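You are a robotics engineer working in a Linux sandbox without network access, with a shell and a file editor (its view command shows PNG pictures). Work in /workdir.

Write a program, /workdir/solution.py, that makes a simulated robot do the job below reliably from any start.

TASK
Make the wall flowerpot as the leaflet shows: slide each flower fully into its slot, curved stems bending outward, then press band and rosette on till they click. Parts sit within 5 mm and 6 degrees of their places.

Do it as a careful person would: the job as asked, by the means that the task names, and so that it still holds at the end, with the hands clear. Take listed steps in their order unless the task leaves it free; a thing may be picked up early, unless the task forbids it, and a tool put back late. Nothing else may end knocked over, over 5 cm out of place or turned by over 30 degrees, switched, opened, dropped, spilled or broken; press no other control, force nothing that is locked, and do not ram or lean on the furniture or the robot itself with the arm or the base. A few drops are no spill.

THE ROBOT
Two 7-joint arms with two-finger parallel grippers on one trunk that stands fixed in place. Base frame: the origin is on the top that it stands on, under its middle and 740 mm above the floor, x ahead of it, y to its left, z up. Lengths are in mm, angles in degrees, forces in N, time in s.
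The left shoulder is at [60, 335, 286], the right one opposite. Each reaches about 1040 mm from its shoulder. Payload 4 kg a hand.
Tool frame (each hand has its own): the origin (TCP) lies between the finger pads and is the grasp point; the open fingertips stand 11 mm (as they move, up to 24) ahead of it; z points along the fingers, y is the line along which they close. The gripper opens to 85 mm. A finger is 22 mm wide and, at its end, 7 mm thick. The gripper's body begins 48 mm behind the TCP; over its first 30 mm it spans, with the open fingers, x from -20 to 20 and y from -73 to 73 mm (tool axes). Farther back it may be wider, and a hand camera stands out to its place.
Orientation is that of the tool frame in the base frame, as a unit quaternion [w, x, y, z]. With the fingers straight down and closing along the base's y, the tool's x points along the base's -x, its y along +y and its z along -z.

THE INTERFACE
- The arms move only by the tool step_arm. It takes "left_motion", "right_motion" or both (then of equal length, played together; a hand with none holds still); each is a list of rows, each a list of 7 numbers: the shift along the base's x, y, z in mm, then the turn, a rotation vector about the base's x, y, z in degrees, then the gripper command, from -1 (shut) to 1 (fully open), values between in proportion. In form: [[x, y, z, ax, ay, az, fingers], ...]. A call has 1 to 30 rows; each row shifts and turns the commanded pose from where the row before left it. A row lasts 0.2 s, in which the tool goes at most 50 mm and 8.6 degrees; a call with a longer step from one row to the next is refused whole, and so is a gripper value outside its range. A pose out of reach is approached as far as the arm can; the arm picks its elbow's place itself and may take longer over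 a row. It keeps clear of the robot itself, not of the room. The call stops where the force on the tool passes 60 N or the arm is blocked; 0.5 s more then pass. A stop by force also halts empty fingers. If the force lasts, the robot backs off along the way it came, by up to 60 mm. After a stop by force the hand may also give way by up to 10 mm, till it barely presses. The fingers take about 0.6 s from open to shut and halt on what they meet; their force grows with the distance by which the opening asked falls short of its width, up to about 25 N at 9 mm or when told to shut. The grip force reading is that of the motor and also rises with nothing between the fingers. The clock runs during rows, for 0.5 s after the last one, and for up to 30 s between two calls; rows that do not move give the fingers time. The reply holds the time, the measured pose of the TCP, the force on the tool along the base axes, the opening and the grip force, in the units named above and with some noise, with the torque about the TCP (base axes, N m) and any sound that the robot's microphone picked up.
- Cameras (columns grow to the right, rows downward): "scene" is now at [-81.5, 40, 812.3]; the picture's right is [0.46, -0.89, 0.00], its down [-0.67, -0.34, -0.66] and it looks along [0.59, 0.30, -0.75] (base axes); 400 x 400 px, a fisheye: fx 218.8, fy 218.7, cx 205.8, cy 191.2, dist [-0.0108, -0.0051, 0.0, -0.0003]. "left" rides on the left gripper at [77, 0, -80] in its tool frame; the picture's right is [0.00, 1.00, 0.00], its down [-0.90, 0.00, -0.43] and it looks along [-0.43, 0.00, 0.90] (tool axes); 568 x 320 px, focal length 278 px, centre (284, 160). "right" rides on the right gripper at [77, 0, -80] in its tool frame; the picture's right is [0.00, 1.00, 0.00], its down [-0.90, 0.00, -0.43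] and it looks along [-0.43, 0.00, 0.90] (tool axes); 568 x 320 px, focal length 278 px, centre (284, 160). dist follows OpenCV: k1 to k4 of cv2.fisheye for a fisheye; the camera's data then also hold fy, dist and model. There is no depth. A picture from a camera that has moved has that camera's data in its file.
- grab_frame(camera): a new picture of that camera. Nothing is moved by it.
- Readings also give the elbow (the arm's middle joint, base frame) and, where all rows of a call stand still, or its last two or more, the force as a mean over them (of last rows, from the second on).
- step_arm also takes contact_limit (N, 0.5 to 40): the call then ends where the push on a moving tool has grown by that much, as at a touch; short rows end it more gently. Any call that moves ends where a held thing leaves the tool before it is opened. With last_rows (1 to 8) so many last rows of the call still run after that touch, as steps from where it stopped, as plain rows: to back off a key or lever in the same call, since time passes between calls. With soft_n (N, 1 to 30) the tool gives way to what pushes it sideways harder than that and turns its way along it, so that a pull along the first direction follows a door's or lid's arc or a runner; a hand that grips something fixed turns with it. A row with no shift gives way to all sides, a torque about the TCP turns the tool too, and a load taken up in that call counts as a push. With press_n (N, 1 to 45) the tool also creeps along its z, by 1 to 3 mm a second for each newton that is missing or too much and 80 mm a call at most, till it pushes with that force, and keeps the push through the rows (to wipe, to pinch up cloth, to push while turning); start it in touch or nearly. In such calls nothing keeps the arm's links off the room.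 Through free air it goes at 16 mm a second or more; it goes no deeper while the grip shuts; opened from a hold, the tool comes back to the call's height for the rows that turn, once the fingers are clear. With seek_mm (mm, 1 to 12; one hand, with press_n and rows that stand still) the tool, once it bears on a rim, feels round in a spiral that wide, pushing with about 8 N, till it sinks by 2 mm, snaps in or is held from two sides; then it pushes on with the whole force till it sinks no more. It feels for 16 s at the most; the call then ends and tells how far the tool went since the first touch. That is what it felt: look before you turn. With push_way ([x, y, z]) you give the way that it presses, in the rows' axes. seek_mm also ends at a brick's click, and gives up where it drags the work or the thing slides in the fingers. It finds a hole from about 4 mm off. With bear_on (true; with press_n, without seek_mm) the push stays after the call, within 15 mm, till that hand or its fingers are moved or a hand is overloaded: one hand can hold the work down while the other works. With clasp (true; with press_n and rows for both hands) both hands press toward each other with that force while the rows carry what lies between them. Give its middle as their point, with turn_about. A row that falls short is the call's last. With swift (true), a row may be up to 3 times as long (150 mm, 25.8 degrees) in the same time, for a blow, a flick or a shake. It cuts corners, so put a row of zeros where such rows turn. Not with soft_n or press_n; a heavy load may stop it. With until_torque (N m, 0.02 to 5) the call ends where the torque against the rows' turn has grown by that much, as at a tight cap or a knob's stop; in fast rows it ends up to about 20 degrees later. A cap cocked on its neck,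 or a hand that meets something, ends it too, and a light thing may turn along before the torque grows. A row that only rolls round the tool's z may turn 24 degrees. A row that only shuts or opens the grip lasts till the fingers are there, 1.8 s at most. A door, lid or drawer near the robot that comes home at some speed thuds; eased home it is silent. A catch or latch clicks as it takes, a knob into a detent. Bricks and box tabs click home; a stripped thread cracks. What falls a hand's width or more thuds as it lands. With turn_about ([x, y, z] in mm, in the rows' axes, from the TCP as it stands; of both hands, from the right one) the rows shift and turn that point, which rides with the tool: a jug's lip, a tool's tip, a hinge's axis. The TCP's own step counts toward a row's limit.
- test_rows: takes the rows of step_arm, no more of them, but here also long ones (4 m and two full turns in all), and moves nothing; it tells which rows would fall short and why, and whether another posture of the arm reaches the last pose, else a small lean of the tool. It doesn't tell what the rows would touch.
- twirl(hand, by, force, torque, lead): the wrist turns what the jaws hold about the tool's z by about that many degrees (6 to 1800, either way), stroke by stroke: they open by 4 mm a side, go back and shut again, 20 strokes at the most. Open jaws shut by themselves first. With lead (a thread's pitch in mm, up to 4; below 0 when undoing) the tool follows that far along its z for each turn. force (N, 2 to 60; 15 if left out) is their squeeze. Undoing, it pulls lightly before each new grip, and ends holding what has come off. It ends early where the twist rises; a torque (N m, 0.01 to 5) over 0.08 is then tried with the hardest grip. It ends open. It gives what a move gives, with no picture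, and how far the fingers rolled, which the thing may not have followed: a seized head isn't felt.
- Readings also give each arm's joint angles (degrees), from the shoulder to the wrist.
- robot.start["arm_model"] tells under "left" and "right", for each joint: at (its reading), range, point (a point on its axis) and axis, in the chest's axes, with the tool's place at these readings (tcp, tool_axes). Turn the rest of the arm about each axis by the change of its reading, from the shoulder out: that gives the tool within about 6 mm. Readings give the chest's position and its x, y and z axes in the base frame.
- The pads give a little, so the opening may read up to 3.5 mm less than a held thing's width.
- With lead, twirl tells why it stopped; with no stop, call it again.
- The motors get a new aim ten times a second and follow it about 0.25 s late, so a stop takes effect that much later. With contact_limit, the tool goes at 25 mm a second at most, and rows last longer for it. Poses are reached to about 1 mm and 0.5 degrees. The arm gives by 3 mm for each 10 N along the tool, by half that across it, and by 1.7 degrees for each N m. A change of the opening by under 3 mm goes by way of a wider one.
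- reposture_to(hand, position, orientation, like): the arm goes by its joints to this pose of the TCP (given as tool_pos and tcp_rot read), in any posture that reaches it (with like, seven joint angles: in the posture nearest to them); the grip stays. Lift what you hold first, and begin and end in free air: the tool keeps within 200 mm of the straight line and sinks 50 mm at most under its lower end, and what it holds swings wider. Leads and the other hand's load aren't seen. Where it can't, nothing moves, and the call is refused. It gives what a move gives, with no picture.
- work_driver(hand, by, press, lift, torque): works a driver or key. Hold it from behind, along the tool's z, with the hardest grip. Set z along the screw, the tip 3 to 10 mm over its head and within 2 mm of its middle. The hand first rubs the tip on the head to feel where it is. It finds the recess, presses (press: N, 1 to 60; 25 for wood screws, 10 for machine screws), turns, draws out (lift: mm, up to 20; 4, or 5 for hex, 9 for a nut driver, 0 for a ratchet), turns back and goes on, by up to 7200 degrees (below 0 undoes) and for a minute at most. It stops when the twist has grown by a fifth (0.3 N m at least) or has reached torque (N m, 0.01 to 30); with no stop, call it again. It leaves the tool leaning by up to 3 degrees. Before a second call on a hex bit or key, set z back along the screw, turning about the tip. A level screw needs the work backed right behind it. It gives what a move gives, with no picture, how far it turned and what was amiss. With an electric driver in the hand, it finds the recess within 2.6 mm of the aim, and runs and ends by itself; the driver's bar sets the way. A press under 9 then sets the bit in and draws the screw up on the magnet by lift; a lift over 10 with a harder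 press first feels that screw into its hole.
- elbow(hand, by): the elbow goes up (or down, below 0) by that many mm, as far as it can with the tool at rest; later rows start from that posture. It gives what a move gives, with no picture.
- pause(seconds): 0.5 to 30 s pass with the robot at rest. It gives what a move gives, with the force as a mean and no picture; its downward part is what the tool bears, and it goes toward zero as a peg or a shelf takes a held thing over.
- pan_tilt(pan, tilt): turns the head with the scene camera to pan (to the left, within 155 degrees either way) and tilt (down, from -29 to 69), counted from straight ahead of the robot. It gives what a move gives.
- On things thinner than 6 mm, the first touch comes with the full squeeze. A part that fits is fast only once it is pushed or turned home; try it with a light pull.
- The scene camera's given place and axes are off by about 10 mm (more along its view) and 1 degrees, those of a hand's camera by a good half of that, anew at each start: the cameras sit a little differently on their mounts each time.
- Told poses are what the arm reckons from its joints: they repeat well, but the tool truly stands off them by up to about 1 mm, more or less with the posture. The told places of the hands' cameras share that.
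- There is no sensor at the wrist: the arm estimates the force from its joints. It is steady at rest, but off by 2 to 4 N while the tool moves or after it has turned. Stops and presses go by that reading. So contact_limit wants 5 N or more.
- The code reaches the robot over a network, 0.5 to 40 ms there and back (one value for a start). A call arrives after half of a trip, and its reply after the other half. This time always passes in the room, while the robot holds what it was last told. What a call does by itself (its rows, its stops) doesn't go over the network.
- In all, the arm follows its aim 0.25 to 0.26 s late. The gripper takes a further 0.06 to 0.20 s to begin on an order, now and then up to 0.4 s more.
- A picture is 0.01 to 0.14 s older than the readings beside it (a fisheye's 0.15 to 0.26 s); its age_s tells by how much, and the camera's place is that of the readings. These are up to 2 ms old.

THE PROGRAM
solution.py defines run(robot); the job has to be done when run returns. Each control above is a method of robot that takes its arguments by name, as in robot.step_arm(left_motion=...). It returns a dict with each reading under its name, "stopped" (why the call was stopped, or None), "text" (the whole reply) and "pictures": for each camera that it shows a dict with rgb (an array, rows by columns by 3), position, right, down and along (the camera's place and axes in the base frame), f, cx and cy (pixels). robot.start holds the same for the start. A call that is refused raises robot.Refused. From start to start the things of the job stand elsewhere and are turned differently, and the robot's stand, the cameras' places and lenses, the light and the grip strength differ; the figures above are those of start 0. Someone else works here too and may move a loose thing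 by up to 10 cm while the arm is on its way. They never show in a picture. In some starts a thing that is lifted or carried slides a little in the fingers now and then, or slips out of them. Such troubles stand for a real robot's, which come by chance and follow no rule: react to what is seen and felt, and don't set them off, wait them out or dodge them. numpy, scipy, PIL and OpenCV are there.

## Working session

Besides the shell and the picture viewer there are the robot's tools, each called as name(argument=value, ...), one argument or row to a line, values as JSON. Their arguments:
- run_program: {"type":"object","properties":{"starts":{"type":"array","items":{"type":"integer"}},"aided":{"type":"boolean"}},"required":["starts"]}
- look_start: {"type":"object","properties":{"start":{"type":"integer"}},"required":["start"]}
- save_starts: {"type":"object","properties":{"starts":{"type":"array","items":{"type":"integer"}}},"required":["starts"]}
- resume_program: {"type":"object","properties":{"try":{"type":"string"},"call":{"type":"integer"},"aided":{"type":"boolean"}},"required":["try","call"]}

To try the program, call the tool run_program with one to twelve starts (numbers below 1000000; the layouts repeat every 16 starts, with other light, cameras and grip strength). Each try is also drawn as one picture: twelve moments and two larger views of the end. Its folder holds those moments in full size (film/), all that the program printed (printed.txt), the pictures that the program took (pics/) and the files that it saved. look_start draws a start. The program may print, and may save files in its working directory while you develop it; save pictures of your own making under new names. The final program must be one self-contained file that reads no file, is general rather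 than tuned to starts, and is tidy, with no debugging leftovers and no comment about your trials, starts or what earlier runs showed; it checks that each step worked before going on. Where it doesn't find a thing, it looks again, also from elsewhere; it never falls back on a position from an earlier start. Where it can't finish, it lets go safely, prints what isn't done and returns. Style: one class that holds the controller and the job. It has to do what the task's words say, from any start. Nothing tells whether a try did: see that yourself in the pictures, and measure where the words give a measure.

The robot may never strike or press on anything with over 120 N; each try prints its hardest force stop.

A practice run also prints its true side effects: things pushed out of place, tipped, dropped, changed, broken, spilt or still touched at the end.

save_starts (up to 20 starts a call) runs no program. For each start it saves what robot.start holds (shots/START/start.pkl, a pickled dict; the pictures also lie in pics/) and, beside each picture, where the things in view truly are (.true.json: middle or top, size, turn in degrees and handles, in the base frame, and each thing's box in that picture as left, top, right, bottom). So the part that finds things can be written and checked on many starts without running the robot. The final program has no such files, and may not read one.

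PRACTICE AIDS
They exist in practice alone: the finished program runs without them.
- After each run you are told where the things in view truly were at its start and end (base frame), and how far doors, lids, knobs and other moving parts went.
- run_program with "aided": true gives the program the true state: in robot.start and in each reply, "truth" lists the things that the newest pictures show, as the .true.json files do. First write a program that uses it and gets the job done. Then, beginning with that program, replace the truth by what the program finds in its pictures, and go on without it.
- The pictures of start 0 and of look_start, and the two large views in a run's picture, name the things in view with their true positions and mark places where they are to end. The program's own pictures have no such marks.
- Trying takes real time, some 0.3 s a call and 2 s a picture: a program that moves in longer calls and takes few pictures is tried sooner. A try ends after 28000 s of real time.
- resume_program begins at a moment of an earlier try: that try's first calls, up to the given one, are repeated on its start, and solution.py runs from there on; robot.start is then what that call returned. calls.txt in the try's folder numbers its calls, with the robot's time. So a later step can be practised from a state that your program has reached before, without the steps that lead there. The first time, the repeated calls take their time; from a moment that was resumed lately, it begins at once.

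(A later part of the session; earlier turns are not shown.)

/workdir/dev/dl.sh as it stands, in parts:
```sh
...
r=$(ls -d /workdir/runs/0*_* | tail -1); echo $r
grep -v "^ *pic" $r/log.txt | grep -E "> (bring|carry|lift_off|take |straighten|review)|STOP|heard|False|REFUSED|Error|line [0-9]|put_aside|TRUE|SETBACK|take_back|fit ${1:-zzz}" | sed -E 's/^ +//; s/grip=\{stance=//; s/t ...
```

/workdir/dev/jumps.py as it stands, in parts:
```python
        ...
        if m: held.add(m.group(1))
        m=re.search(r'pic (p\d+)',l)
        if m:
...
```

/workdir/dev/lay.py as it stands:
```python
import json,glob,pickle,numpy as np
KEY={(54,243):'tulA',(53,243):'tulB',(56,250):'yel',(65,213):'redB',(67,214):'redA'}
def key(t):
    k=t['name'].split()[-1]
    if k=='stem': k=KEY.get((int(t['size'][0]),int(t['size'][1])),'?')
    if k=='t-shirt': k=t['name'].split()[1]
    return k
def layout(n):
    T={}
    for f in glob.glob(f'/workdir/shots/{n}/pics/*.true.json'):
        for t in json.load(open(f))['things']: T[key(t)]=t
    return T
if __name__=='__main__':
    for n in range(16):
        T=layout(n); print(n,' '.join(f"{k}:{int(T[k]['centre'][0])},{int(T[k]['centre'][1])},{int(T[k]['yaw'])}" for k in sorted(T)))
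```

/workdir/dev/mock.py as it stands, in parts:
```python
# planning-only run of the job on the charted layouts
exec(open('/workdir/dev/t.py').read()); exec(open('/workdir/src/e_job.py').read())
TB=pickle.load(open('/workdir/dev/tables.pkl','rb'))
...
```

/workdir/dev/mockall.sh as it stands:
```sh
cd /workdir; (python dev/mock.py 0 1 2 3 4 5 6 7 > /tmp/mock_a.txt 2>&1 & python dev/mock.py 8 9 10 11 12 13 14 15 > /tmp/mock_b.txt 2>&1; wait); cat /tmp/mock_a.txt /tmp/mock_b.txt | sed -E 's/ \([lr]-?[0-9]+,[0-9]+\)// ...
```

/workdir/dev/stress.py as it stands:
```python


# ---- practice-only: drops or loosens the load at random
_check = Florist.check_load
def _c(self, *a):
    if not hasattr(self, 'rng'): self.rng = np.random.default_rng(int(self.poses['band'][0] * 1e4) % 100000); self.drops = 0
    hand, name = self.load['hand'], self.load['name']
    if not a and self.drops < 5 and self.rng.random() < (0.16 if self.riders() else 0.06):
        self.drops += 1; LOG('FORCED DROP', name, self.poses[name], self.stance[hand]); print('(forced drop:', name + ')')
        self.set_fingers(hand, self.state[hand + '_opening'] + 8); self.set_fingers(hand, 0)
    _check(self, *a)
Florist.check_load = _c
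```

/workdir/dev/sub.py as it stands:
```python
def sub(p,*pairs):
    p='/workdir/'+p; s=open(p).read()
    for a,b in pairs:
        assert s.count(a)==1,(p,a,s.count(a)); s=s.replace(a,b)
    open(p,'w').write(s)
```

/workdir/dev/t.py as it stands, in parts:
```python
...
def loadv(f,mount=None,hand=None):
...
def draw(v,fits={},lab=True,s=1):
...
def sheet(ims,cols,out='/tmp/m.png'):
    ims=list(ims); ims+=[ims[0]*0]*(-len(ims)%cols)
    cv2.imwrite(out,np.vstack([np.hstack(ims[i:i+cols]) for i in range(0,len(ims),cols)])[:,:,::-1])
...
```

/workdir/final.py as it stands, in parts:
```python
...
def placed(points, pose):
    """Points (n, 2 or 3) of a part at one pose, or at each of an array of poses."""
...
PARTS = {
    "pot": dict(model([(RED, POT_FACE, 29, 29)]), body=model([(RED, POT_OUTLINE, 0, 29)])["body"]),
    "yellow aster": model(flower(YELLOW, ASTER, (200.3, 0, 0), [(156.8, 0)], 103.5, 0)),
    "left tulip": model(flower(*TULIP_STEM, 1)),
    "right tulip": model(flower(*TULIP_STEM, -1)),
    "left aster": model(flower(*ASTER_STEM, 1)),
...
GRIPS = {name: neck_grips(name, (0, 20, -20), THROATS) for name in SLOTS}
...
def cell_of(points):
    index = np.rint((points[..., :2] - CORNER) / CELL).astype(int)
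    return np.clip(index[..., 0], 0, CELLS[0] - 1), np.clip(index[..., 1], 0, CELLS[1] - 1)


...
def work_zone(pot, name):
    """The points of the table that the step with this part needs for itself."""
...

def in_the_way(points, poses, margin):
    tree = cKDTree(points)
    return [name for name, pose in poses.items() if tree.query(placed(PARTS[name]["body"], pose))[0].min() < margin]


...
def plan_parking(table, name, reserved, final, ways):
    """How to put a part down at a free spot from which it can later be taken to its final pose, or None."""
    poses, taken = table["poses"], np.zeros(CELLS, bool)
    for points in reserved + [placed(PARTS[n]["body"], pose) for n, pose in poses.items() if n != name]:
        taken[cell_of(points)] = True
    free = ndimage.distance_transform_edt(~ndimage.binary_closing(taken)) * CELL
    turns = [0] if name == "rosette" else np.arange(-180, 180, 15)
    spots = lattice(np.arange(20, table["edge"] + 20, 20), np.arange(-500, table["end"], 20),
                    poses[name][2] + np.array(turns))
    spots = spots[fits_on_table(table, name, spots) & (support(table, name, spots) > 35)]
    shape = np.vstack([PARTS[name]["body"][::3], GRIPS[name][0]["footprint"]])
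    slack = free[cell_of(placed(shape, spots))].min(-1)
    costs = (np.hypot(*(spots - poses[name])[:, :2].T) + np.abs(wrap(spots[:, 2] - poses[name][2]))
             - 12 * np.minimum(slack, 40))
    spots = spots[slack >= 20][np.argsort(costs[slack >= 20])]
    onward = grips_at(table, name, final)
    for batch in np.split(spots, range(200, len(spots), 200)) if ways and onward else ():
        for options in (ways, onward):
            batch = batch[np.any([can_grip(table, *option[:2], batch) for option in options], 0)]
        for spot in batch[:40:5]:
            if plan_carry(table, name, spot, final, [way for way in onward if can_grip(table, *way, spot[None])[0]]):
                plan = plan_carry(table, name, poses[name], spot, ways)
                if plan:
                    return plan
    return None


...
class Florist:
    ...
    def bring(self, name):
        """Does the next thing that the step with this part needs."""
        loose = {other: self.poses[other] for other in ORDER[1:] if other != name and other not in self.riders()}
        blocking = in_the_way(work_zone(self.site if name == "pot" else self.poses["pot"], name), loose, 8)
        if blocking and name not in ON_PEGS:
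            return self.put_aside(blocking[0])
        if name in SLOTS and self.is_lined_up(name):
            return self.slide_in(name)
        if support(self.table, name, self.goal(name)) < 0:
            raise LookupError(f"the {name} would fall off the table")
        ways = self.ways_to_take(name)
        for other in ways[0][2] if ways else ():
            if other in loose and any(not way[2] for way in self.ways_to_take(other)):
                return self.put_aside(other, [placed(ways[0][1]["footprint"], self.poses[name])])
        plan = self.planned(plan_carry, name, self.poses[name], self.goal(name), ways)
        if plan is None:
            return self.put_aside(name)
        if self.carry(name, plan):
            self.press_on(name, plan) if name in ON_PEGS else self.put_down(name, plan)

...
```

View /tmp/m.png

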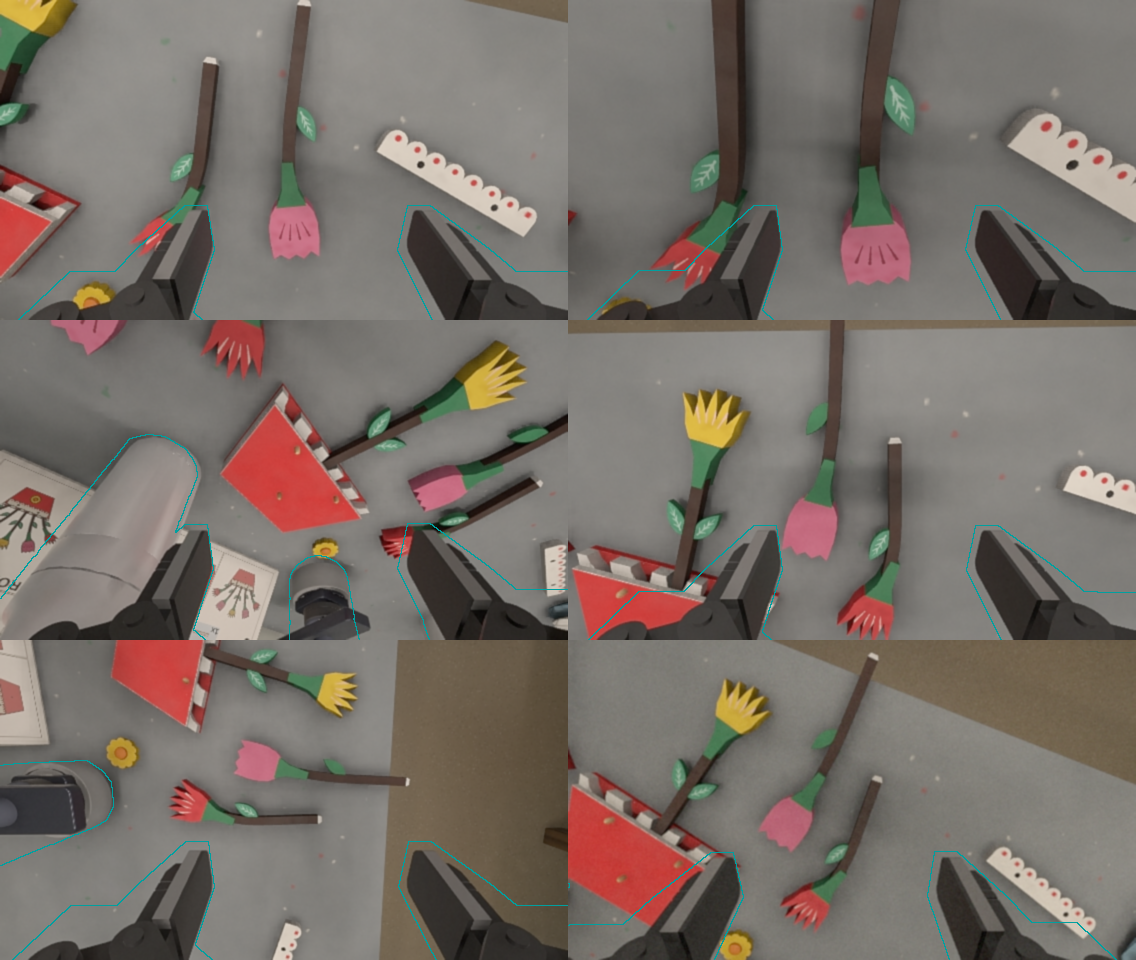

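```bash
cd /workdir && f() { grep -v "^ *pic" runs/$1/log.txt | sed -E 's/^ +//; s/grip=\{stance=//; s/STOP the force.*/STOP/' | grep -B$3 -A$4 -m$5 "$2" | grep -vE "repo [lr]|@call|> advance" | cut -c1-150; }; f 053_start4 "came down on" 16 3 2; echo ------; f 053_start5 "left aster is not between" 12 1 3; echo -----; f 053_start3 "did not get" 6 8 1
```

```text
> find left rosette [380.0 400.0 69.8 85.7 0.0]
fit rosette {pose=[378.4 400.3 15.4] score=1.00 seen=1.00 spread=0.31} moved [-1.5 0.7 -0.3] lift 0.00
> bring right aster
> carry right aster {hand=left [151.9 -12.6 -23.0 26.2 0.0]} goal=[360.2 113.5 81.1]}
> find left right aster [256.7 -85.5 157.2 91.2 0.0]
fit right aster {pose=[408.6 -97.5 -179.8] score=0.99 seen=1.00 spread=0.35} moved [0.0 -0.0 -0.0] lift 0.00
> take left right aster {stance=[151.9 -12.6 -23.0 26.2 0.0]}
fit right aster {pose=[408.2 -97.5 -179.8] score=0.94 seen=0.86 spread=0.36} moved [0.3 -0.0 0.0] lift 0.00
. 382 step l 751.40 [256.4, -85.6, 86.3] F [-1.0, 1.6, 0.0] op 40.00
. 383 step l 752.40 [256.5, -85.0, 52.1] F [-1.1, 1.2, 1.3] op 40.00
. 384 step l 753.70 [256.4, -85.8, 45.1] F [-0.5, 0.4, -0.6] op 40.00 contact_limit=8 STOP
SETBACK InterruptedError('the fingers came down on something at the right aster')
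> let_go
. 385 step l 754.70 [256.4, -85.5, 104.9] F [0.5, 0.7, -1.6] op 40.00
. 386 step l 756.00 [256.4, -85.7, 104.8] F [0.5, 0.0, -1.7] op 84.80
--
fit right aster {pose=[408.5 -97.4 -179.7] score=0.98 seen=1.00 spread=0.35} moved [-0.2 -0.9 0.3] lift 0.00
fit right aster {pose=[408.5 -97.4 -179.7] score=0.98 seen=1.00 spread=0.35} moved [0.0 -0.0 0.0] lift 0.00
< sight_stray True
> bring right aster
> carry right aster {hand=left [151.9 -12.6 -23.0 26.2 0.0]} goal=[360.7 113.7 81.2]}
> find left right aster [256.5 -85.5 157.3 91.2 0.0]
fit right aster {pose=[408.9 -97.7 -179.8] score=0.97 seen=1.00 spread=0.37} moved [-0.4 0.3 -0.0] lift 0.00
> take left right aster {stance=[151.9 -12.6 -23.0 26.2 0.0]}
fit right aster {pose=[408.1 -97.8 -179.8] score=0.94 seen=0.86 spread=0.36} moved [0.7 0.1 -0.0] lift 0.00
. 395 step l 765.90 [256.4, -85.8, 86.1] F [0.4, 0.9, -1.0] op 40.50
. 396 step l 766.90 [256.6, -85.8, 52.2] F [-0.1, 0.6, -2.0] op 40.50
. 397 step l 768.20 [255.8, -86.5, 44.6] F [0.3, 0.6, 0.6] op 40.00 contact_limit=8 STOP
SETBACK InterruptedError('the fingers came down on something at the right aster')
> let_go
. 398 step l 769.30 [255.8, -85.4, 104.6] F [0.9, 0.0, 0.1] op 40.50
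. 399 step l 770.40 [255.8, -85.4, 104.4] F [1.3, 0.1, 0.2] op 85.30
------
> sight_stray {hand=left} left aster
fit left aster {pose=[158.0 567.1 122.5] score=0.93 seen=1.00 spread=0.34} moved [3.7 -3.6 2.5] lift 12.00
fit left aster {pose=[158.0 567.1 122.5] score=0.93 seen=1.00 spread=0.35} moved [0.0 0.0 -0.0] lift 12.00
< sight_stray True
> take left left aster {stance=[147.0 9.5 23.0 28.6 -20.0]}
fit left aster {pose=[152.1 569.8 122.3] score=0.84 seen=0.82 spread=0.65} moved [5.4 3.5 -0.1] lift 12.00
. 531 step l 968.60 [71.2, 686.0, 100.9] F [1.9, -0.7, -1.2] op 40.50
. 532 step l 969.50 [65.9, 688.6, 66.4] F [1.0, -0.2, -1.9] op 40.50
. 533 step l 971.00 [66.0, 690.0, 42.2] F [1.9, -0.6, 5.9] op 40.90 contact_limit=8
. 534 step l 972.00 [65.6, 689.8, 42.3] F [1.7, 0.7, 5.0] op 38.00
SETBACK InterruptedError('the left aster is not between the fingers')
> let_go
--
> sight_stray {hand=left} left aster
fit left aster {pose=[156.7 565.6 122.0] score=0.94 seen=1.00 spread=0.35} moved [0.2 -4.5 2.0] lift 12.00
fit left aster {pose=[156.7 565.6 122.1] score=0.94 seen=1.00 spread=0.35} moved [0.0 -0.0 0.0] lift 12.00
< sight_stray True
> take left left aster {stance=[147.0 9.5 23.0 28.6 -20.0]}
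fit left aster {pose=[151.7 570.5 122.5] score=0.83 seen=0.82 spread=0.50} moved [6.8 1.6 0.4] lift 12.00
. 549 step l 994.30 [70.5, 685.3, 100.1] F [0.7, -1.3, -2.2] op 40.50
. 550 step l 995.20 [64.8, 688.8, 66.4] F [0.0, 0.1, -1.8] op 40.50
. 551 step l 997.30 [64.8, 690.0, 38.1] F [1.1, 0.1, -0.2] op 40.50 contact_limit=8 STOP
. 552 step l 998.20 [64.6, 689.7, 38.1] F [1.0, -0.2, 0.0] op 38.00
SETBACK InterruptedError('the left aster is not between the fingers')
> let_go
--
> sight_stray {hand=left} left aster
fit left aster {pose=[154.4 566.6 121.7] score=0.96 seen=1.00 spread=0.35} moved [0.6 -3.6 1.7] lift 12.00
fit left aster {pose=[154.5 566.6 121.7] score=0.96 seen=1.00 spread=0.35} moved [-0.0 -0.0 -0.0] lift 12.00
< sight_stray True
> take left left aster {stance=[147.0 9.5 23.0 28.6 -20.0]}
fit left aster {pose=[150.3 567.4 121.0] score=0.84 seen=0.81 spread=0.57} moved [2.9 3.1 -0.7] lift 12.00
. 567 step l 1020.20 [69.1, 686.8, 100.8] F [-0.2, -1.9, -0.3] op 40.50
. 568 step l 1021.10 [65.9, 688.9, 66.4] F [-1.1, -1.3, -0.1] op 40.50
. 569 step l 1022.60 [66.5, 688.7, 40.7] F [0.3, 1.3, 0.9] op 40.50 contact_limit=8
. 570 step l 1023.70 [66.5, 688.8, 40.9] F [0.6, 0.0, 0.2] op 35.50
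SETBACK InterruptedError('the left aster is not between the fingers')
> let_go
-----
> bring right aster
> slide_in right aster
> watch_lane right aster {hand=right merit=30.77 hold=[-51.9 0.0 180.0 55.1 35.0]}
REFUSED reposture_to [184.58639530028788, 230.89135907632505, 217.79686742398047] it found no way there; nothing moved
SETBACK InterruptedError('the right hand did not get to its place')
> let_go
. 501 step l 911.80 [289.9, 690.2, 300.0] F [-1.2, 1.7, -1.2] op 84.80
> find right pot [136.6 199.1 -174.0 195.6 -0.1]
fit pot {pose=[314.6 261.0 -119.3] score=0.97 seen=1.00 spread=0.32} moved [-0.4 0.0 -0.3] lift 0.00
```

```bash
cd /workdir && python - <<'EOF'
exec(open('/workdir/dev/t.py').read())
import re
ims=[]
for r,key in (('053_start4','came down on'),('053_start5','left aster is not between')):
    L=open(f'/workdir/runs/{r}/log.txt').read(); i=L.index(key)
    for p in re.findall(r'pic (p\d+)',L[:i])[-2:]:
        v=loadv(f'/workdir/runs/{r}/{p}.pkl'); ims.append(draw(v,lab=False))
        print(p,[(t['name'],t['centre'],t['yaw'],t['tilt']) for t in v['d']['truth'] if 'stem' in t['name'] or 'ros' in t['name']], {k:q.round() for k,q in v['d']['poses'].items() if k in('rosette','band')})
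sheet(ims,2)
EOF
grep -v "^ *pic" runs/053_start4/log.txt | sed -E 's/^ +//; s/grip=\{stance=//; s/STOP the force.*/STOP/' | sed -n '/\. 399 step/,$p' | grep -E "> carry|contact_limit|SETB" | head -4 | cut -c1-150
```

```text
p077 [('aster stem', [175.0, 35.0, 11.0], 55.0, 0), ('tulip stem', [201.0, 96.0, 11.0], 37.0, 0), ('aster stem', [260.0, 138.0, 11.0], 22.0, 0), ('tulip stem', [331.0, 150.0, 11.0], 7.0, 0), ('aster stem', [301.0, -71.0, 11.0], 90.0, 0), ('foam rosette', [380.0, 400.0, 8.0], 34.0, 0)] {'band': array([ 349., -223.,  -88.]), 'rosette': array([378., 400.,  15.])}
p078 [('aster stem', [175.0, 35.0, 11.0], 55.0, 0), ('tulip stem', [201.0, 96.0, 11.0], 37.0, 0), ('aster stem', [260.0, 138.0, 11.0], 22.0, 0), ('tulip stem', [331.0, 150.0, 11.0], 7.0, 0), ('aster stem', [301.0, -71.0, 11.0], 90.0, 0), ('foam rosette', [380.0, 400.0, 8.0], 34.0, 0)] {'band': array([ 349., -223.,  -88.]), 'rosette': array([378., 400.,  15.])}
p108 [('aster stem', [80.0, 642.0, 32.0], 32.0, 1), ('tulip stem', [81.0, 654.0, 11.0], 30.0, 0), ('aster stem', [145.0, 687.0, 11.0], 14.0, 0), ('tulip stem', [221.0, 689.0, 11.0], -2.0, 0), ('aster stem', [137.0, 223.0, 11.0], 88.0, 0), ('foam rosette', [307.0, 353.0, 8.0], -146.0, 0)] {'band': array([ 157.,  -48., -124.]), 'rosette': array([308., 353.,   7.])}
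p109 [('aster stem', [80.0, 642.0, 32.0], 32.0, 1), ('tulip stem', [81.0, 654.0, 11.0], 30.0, 0), ('aster stem', [145.0, 687.0, 11.0], 14.0, 0), ('tulip stem', [221.0, 689.0, 11.0], -2.0, 0), ('aster stem', [137.0, 223.0, 11.0], 88.0, 0), ('foam rosette', [307.0, 353.0, 8.0], -146.0, 0)] {'band': array([ 157.,  -48., -124.]), 'rosette': array([308., 353.,   7.])}
> carry right aster {hand=left [151.9 -12.6 157.0 26.2 0.0]} goal=[360.8 113.6 81.2]}
. 410 step l 790.50 [256.8, -86.2, 26.2] F [0.2, 0.0, -0.5] op 40.50 contact_limit=8
. 419 step l 811.00 [396.2, 261.7, 26.8] F [0.2, 1.2, -0.2] op 28.90 contact_limit=8
. 432 step r 832.60 [328.5, -20.8, 55.2] F [-0.1, -0.6, 4.6] op 0.00 contact_limit=6
```

View /tmp/m.png

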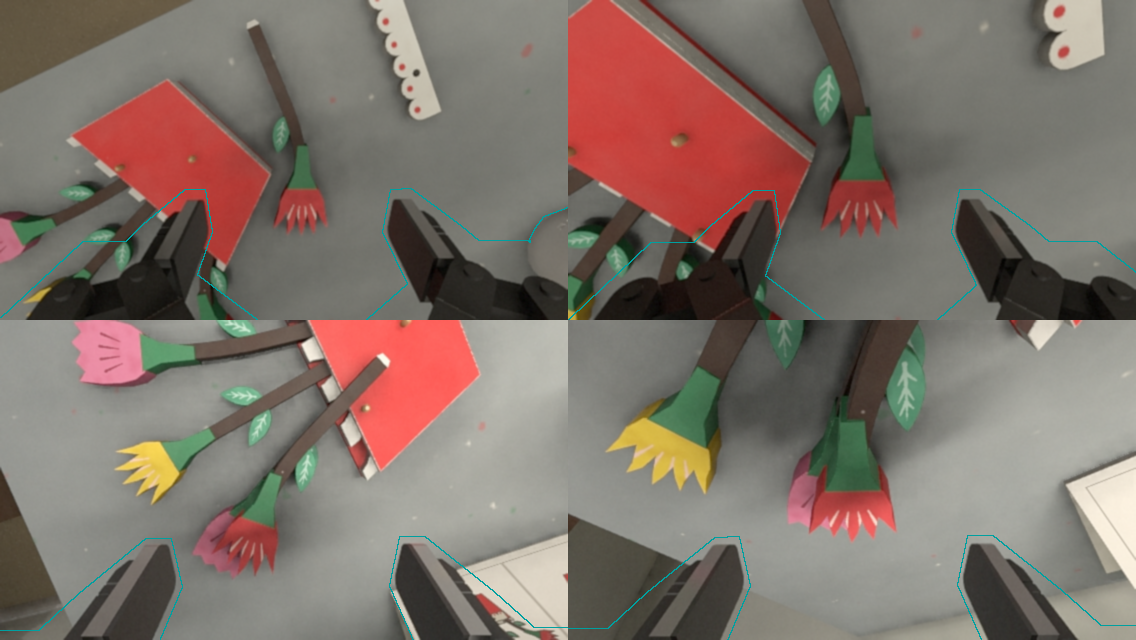

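```bash
cd /workdir && cat > /tmp/ed.py <<'EOF'
exec(open('/workdir/dev/sub.py').read())
sub('src/d_plan.py',
('''def in_the_way(points, poses, margin):
    tree = cKDTree(points)
    return [name for name, pose in poses.items() if tree.query(placed(PARTS[name]["body"], pose))[0].min() < margin]
''','''def body_of(name):
    return PARTS[name]["body"]


def with_finger_room(name):
    """The points of a part, and those beside it where the fingers come down."""
    return np.vstack([PARTS[name]["body"], GRIPS[name][0]["footprint"]])


def in_the_way(points, poses, margin, shape=body_of):
    tree = cKDTree(points)
    return [name for name, pose in poses.items() if tree.query(placed(shape(name), pose))[0].min() < margin]
'''),
('''    shape = np.vstack([PARTS[name]["body"][::3], GRIPS[name][0]["footprint"]])
    slack = free[cell_of(placed(shape, spots))].min(-1)
''','''    slack = free[cell_of(placed(with_finger_room(name), spots))].min(-1)
'''),
)
sub('src/e_job.py',
('''        blocking = in_the_way(work_zone(self.site if name == "pot" else self.poses["pot"], name), loose, 8)
''','''        blocking = (in_the_way(work_zone(self.site, name), loose, 8, with_finger_room) if name == "pot"
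                    else in_the_way(work_zone(self.poses["pot"], name), loose, 8))
'''))
EOF
python /tmp/ed.py; sh dev/mk.sh dev/stress.py; awk 'length>120' final.py; sh dev/mockall.sh | cut -c1-170
```

```text
0 9+2s [355. 520. 120.] p/l P:rt/l ya/l lt/l rt/l P:la/l-20 la/l ra/l-20 b/l r/l
1 4+2s [295. 500. 105.] P:r/l p/l12 P:la/l ya/l20 lt/l-20 rt/l la/l P:ra/r-20 ra/l20 b/l-20 r/l
2 5+1s [160. 200. -15.] P:r/l-20 p/r ya/l-20 lt/l rt/l20 la/l-20 ra/r b/l20 r/l-20
3 6+6s [ 310.  260. -120.] P:lt/l-20 P:ra/r-20 p/l P:b/l ya/l lt/l-20 [rking5] P:rt/l rt/r la/l ra/r-20 b/l r/l
4 7+2s [310.   20.  112.5] P:ra/l P:r/l p/l ya/l-20 lt/l-20 rt/l-20S la/l-20 ra/l b/l r/l
5 3+4s [175. 560. 105.] P:la/l p/l12 P:rt/l ya/l lt/l-20 rt/l-20 la/l P:ra/r ra/l20 P:b/l b/l r/l20
6 6+3s [ 310.  260. -120.] P:lt/r P:ra/l-20 p/l P:b/l-20 ya/l lt/r P:rt/l20 rt/r la/l ra/r-20 b/l-20 r/l-20
7 10+2s [190.  520.   67.5] P:r/l p/l12 P:la/l ya/l lt/l-20 rt/l la/l ra/l-20 b/l r/l20
8 9+7s [ 340.  260. -120.] P:lt/r-20 p/l P:b/l ya/l lt/r-20 P:rt/l20 rt/r la/l P:ra/l ra/r-20 b/r r/r20
9 8+2s [190.  500.   67.5] P:r/l p/l12 P:la/l ya/l lt/l-20 rt/l la/l ra/l20 P:b/r b/l20 r/l20
10 10+2s [190. 220.   0.] P:r/r20 p/r ya/l lt/l rt/l20 la/l-20 ra/r b/r-20 r/r20
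11 3+2s [205.  540.   97.5] P:rt/l-20 P:la/l [carry5] p/l12 ya/l P:lt/r lt/l-20 rt/l20 la/l [carry5] ra/l-20 b/l r/l20
12 9+2s [ 310.  240. -120.] p/l12 P:lt/l P:ra/l-20 ya/l lt/l [carry10] rt/l la/l-20 ra/r-20 b/l r/r-20
13 3+1s [190. 540.  75.] p/l12 P:la/l ya/l-20 lt/l-20 rt/l la/l [s_for5] ra/l-20 b/l r/l20
14 5+3s [190.  500.   67.5] p/l-12 P:rt/l [s_for10] [carry10] ya/l20 P:lt/r lt/l-20 P:la/l rt/l la/l ra/l-20 b/l20 r/l20
15 9+2s [355.  60. 120.] P:b/l p/l P:lt/l-20 P:ra/l-20 ya/l-20 lt/l-20 rt/l la/l-20 ra/l b/l r/l
```

```bash
cd /workdir && ls && cat dev/mk.sh && wc -l src/*.py final.py solution.py
```

```text
__pycache__
dev
final.py
pics
runs
shots
solution.py
src
start0
cd /workdir; cat src/[a-e]_*.py > final.py; cat final.py dev/dbg.py $1 > solution.py; python -m py_compile solution.py
   199 src/a_shapes.py
   251 src/b_vision.py
   130 src/c_arms.py
   345 src/d_plan.py
   653 src/e_job.py
  1578 final.py
  1652 solution.py
  4808 total
```

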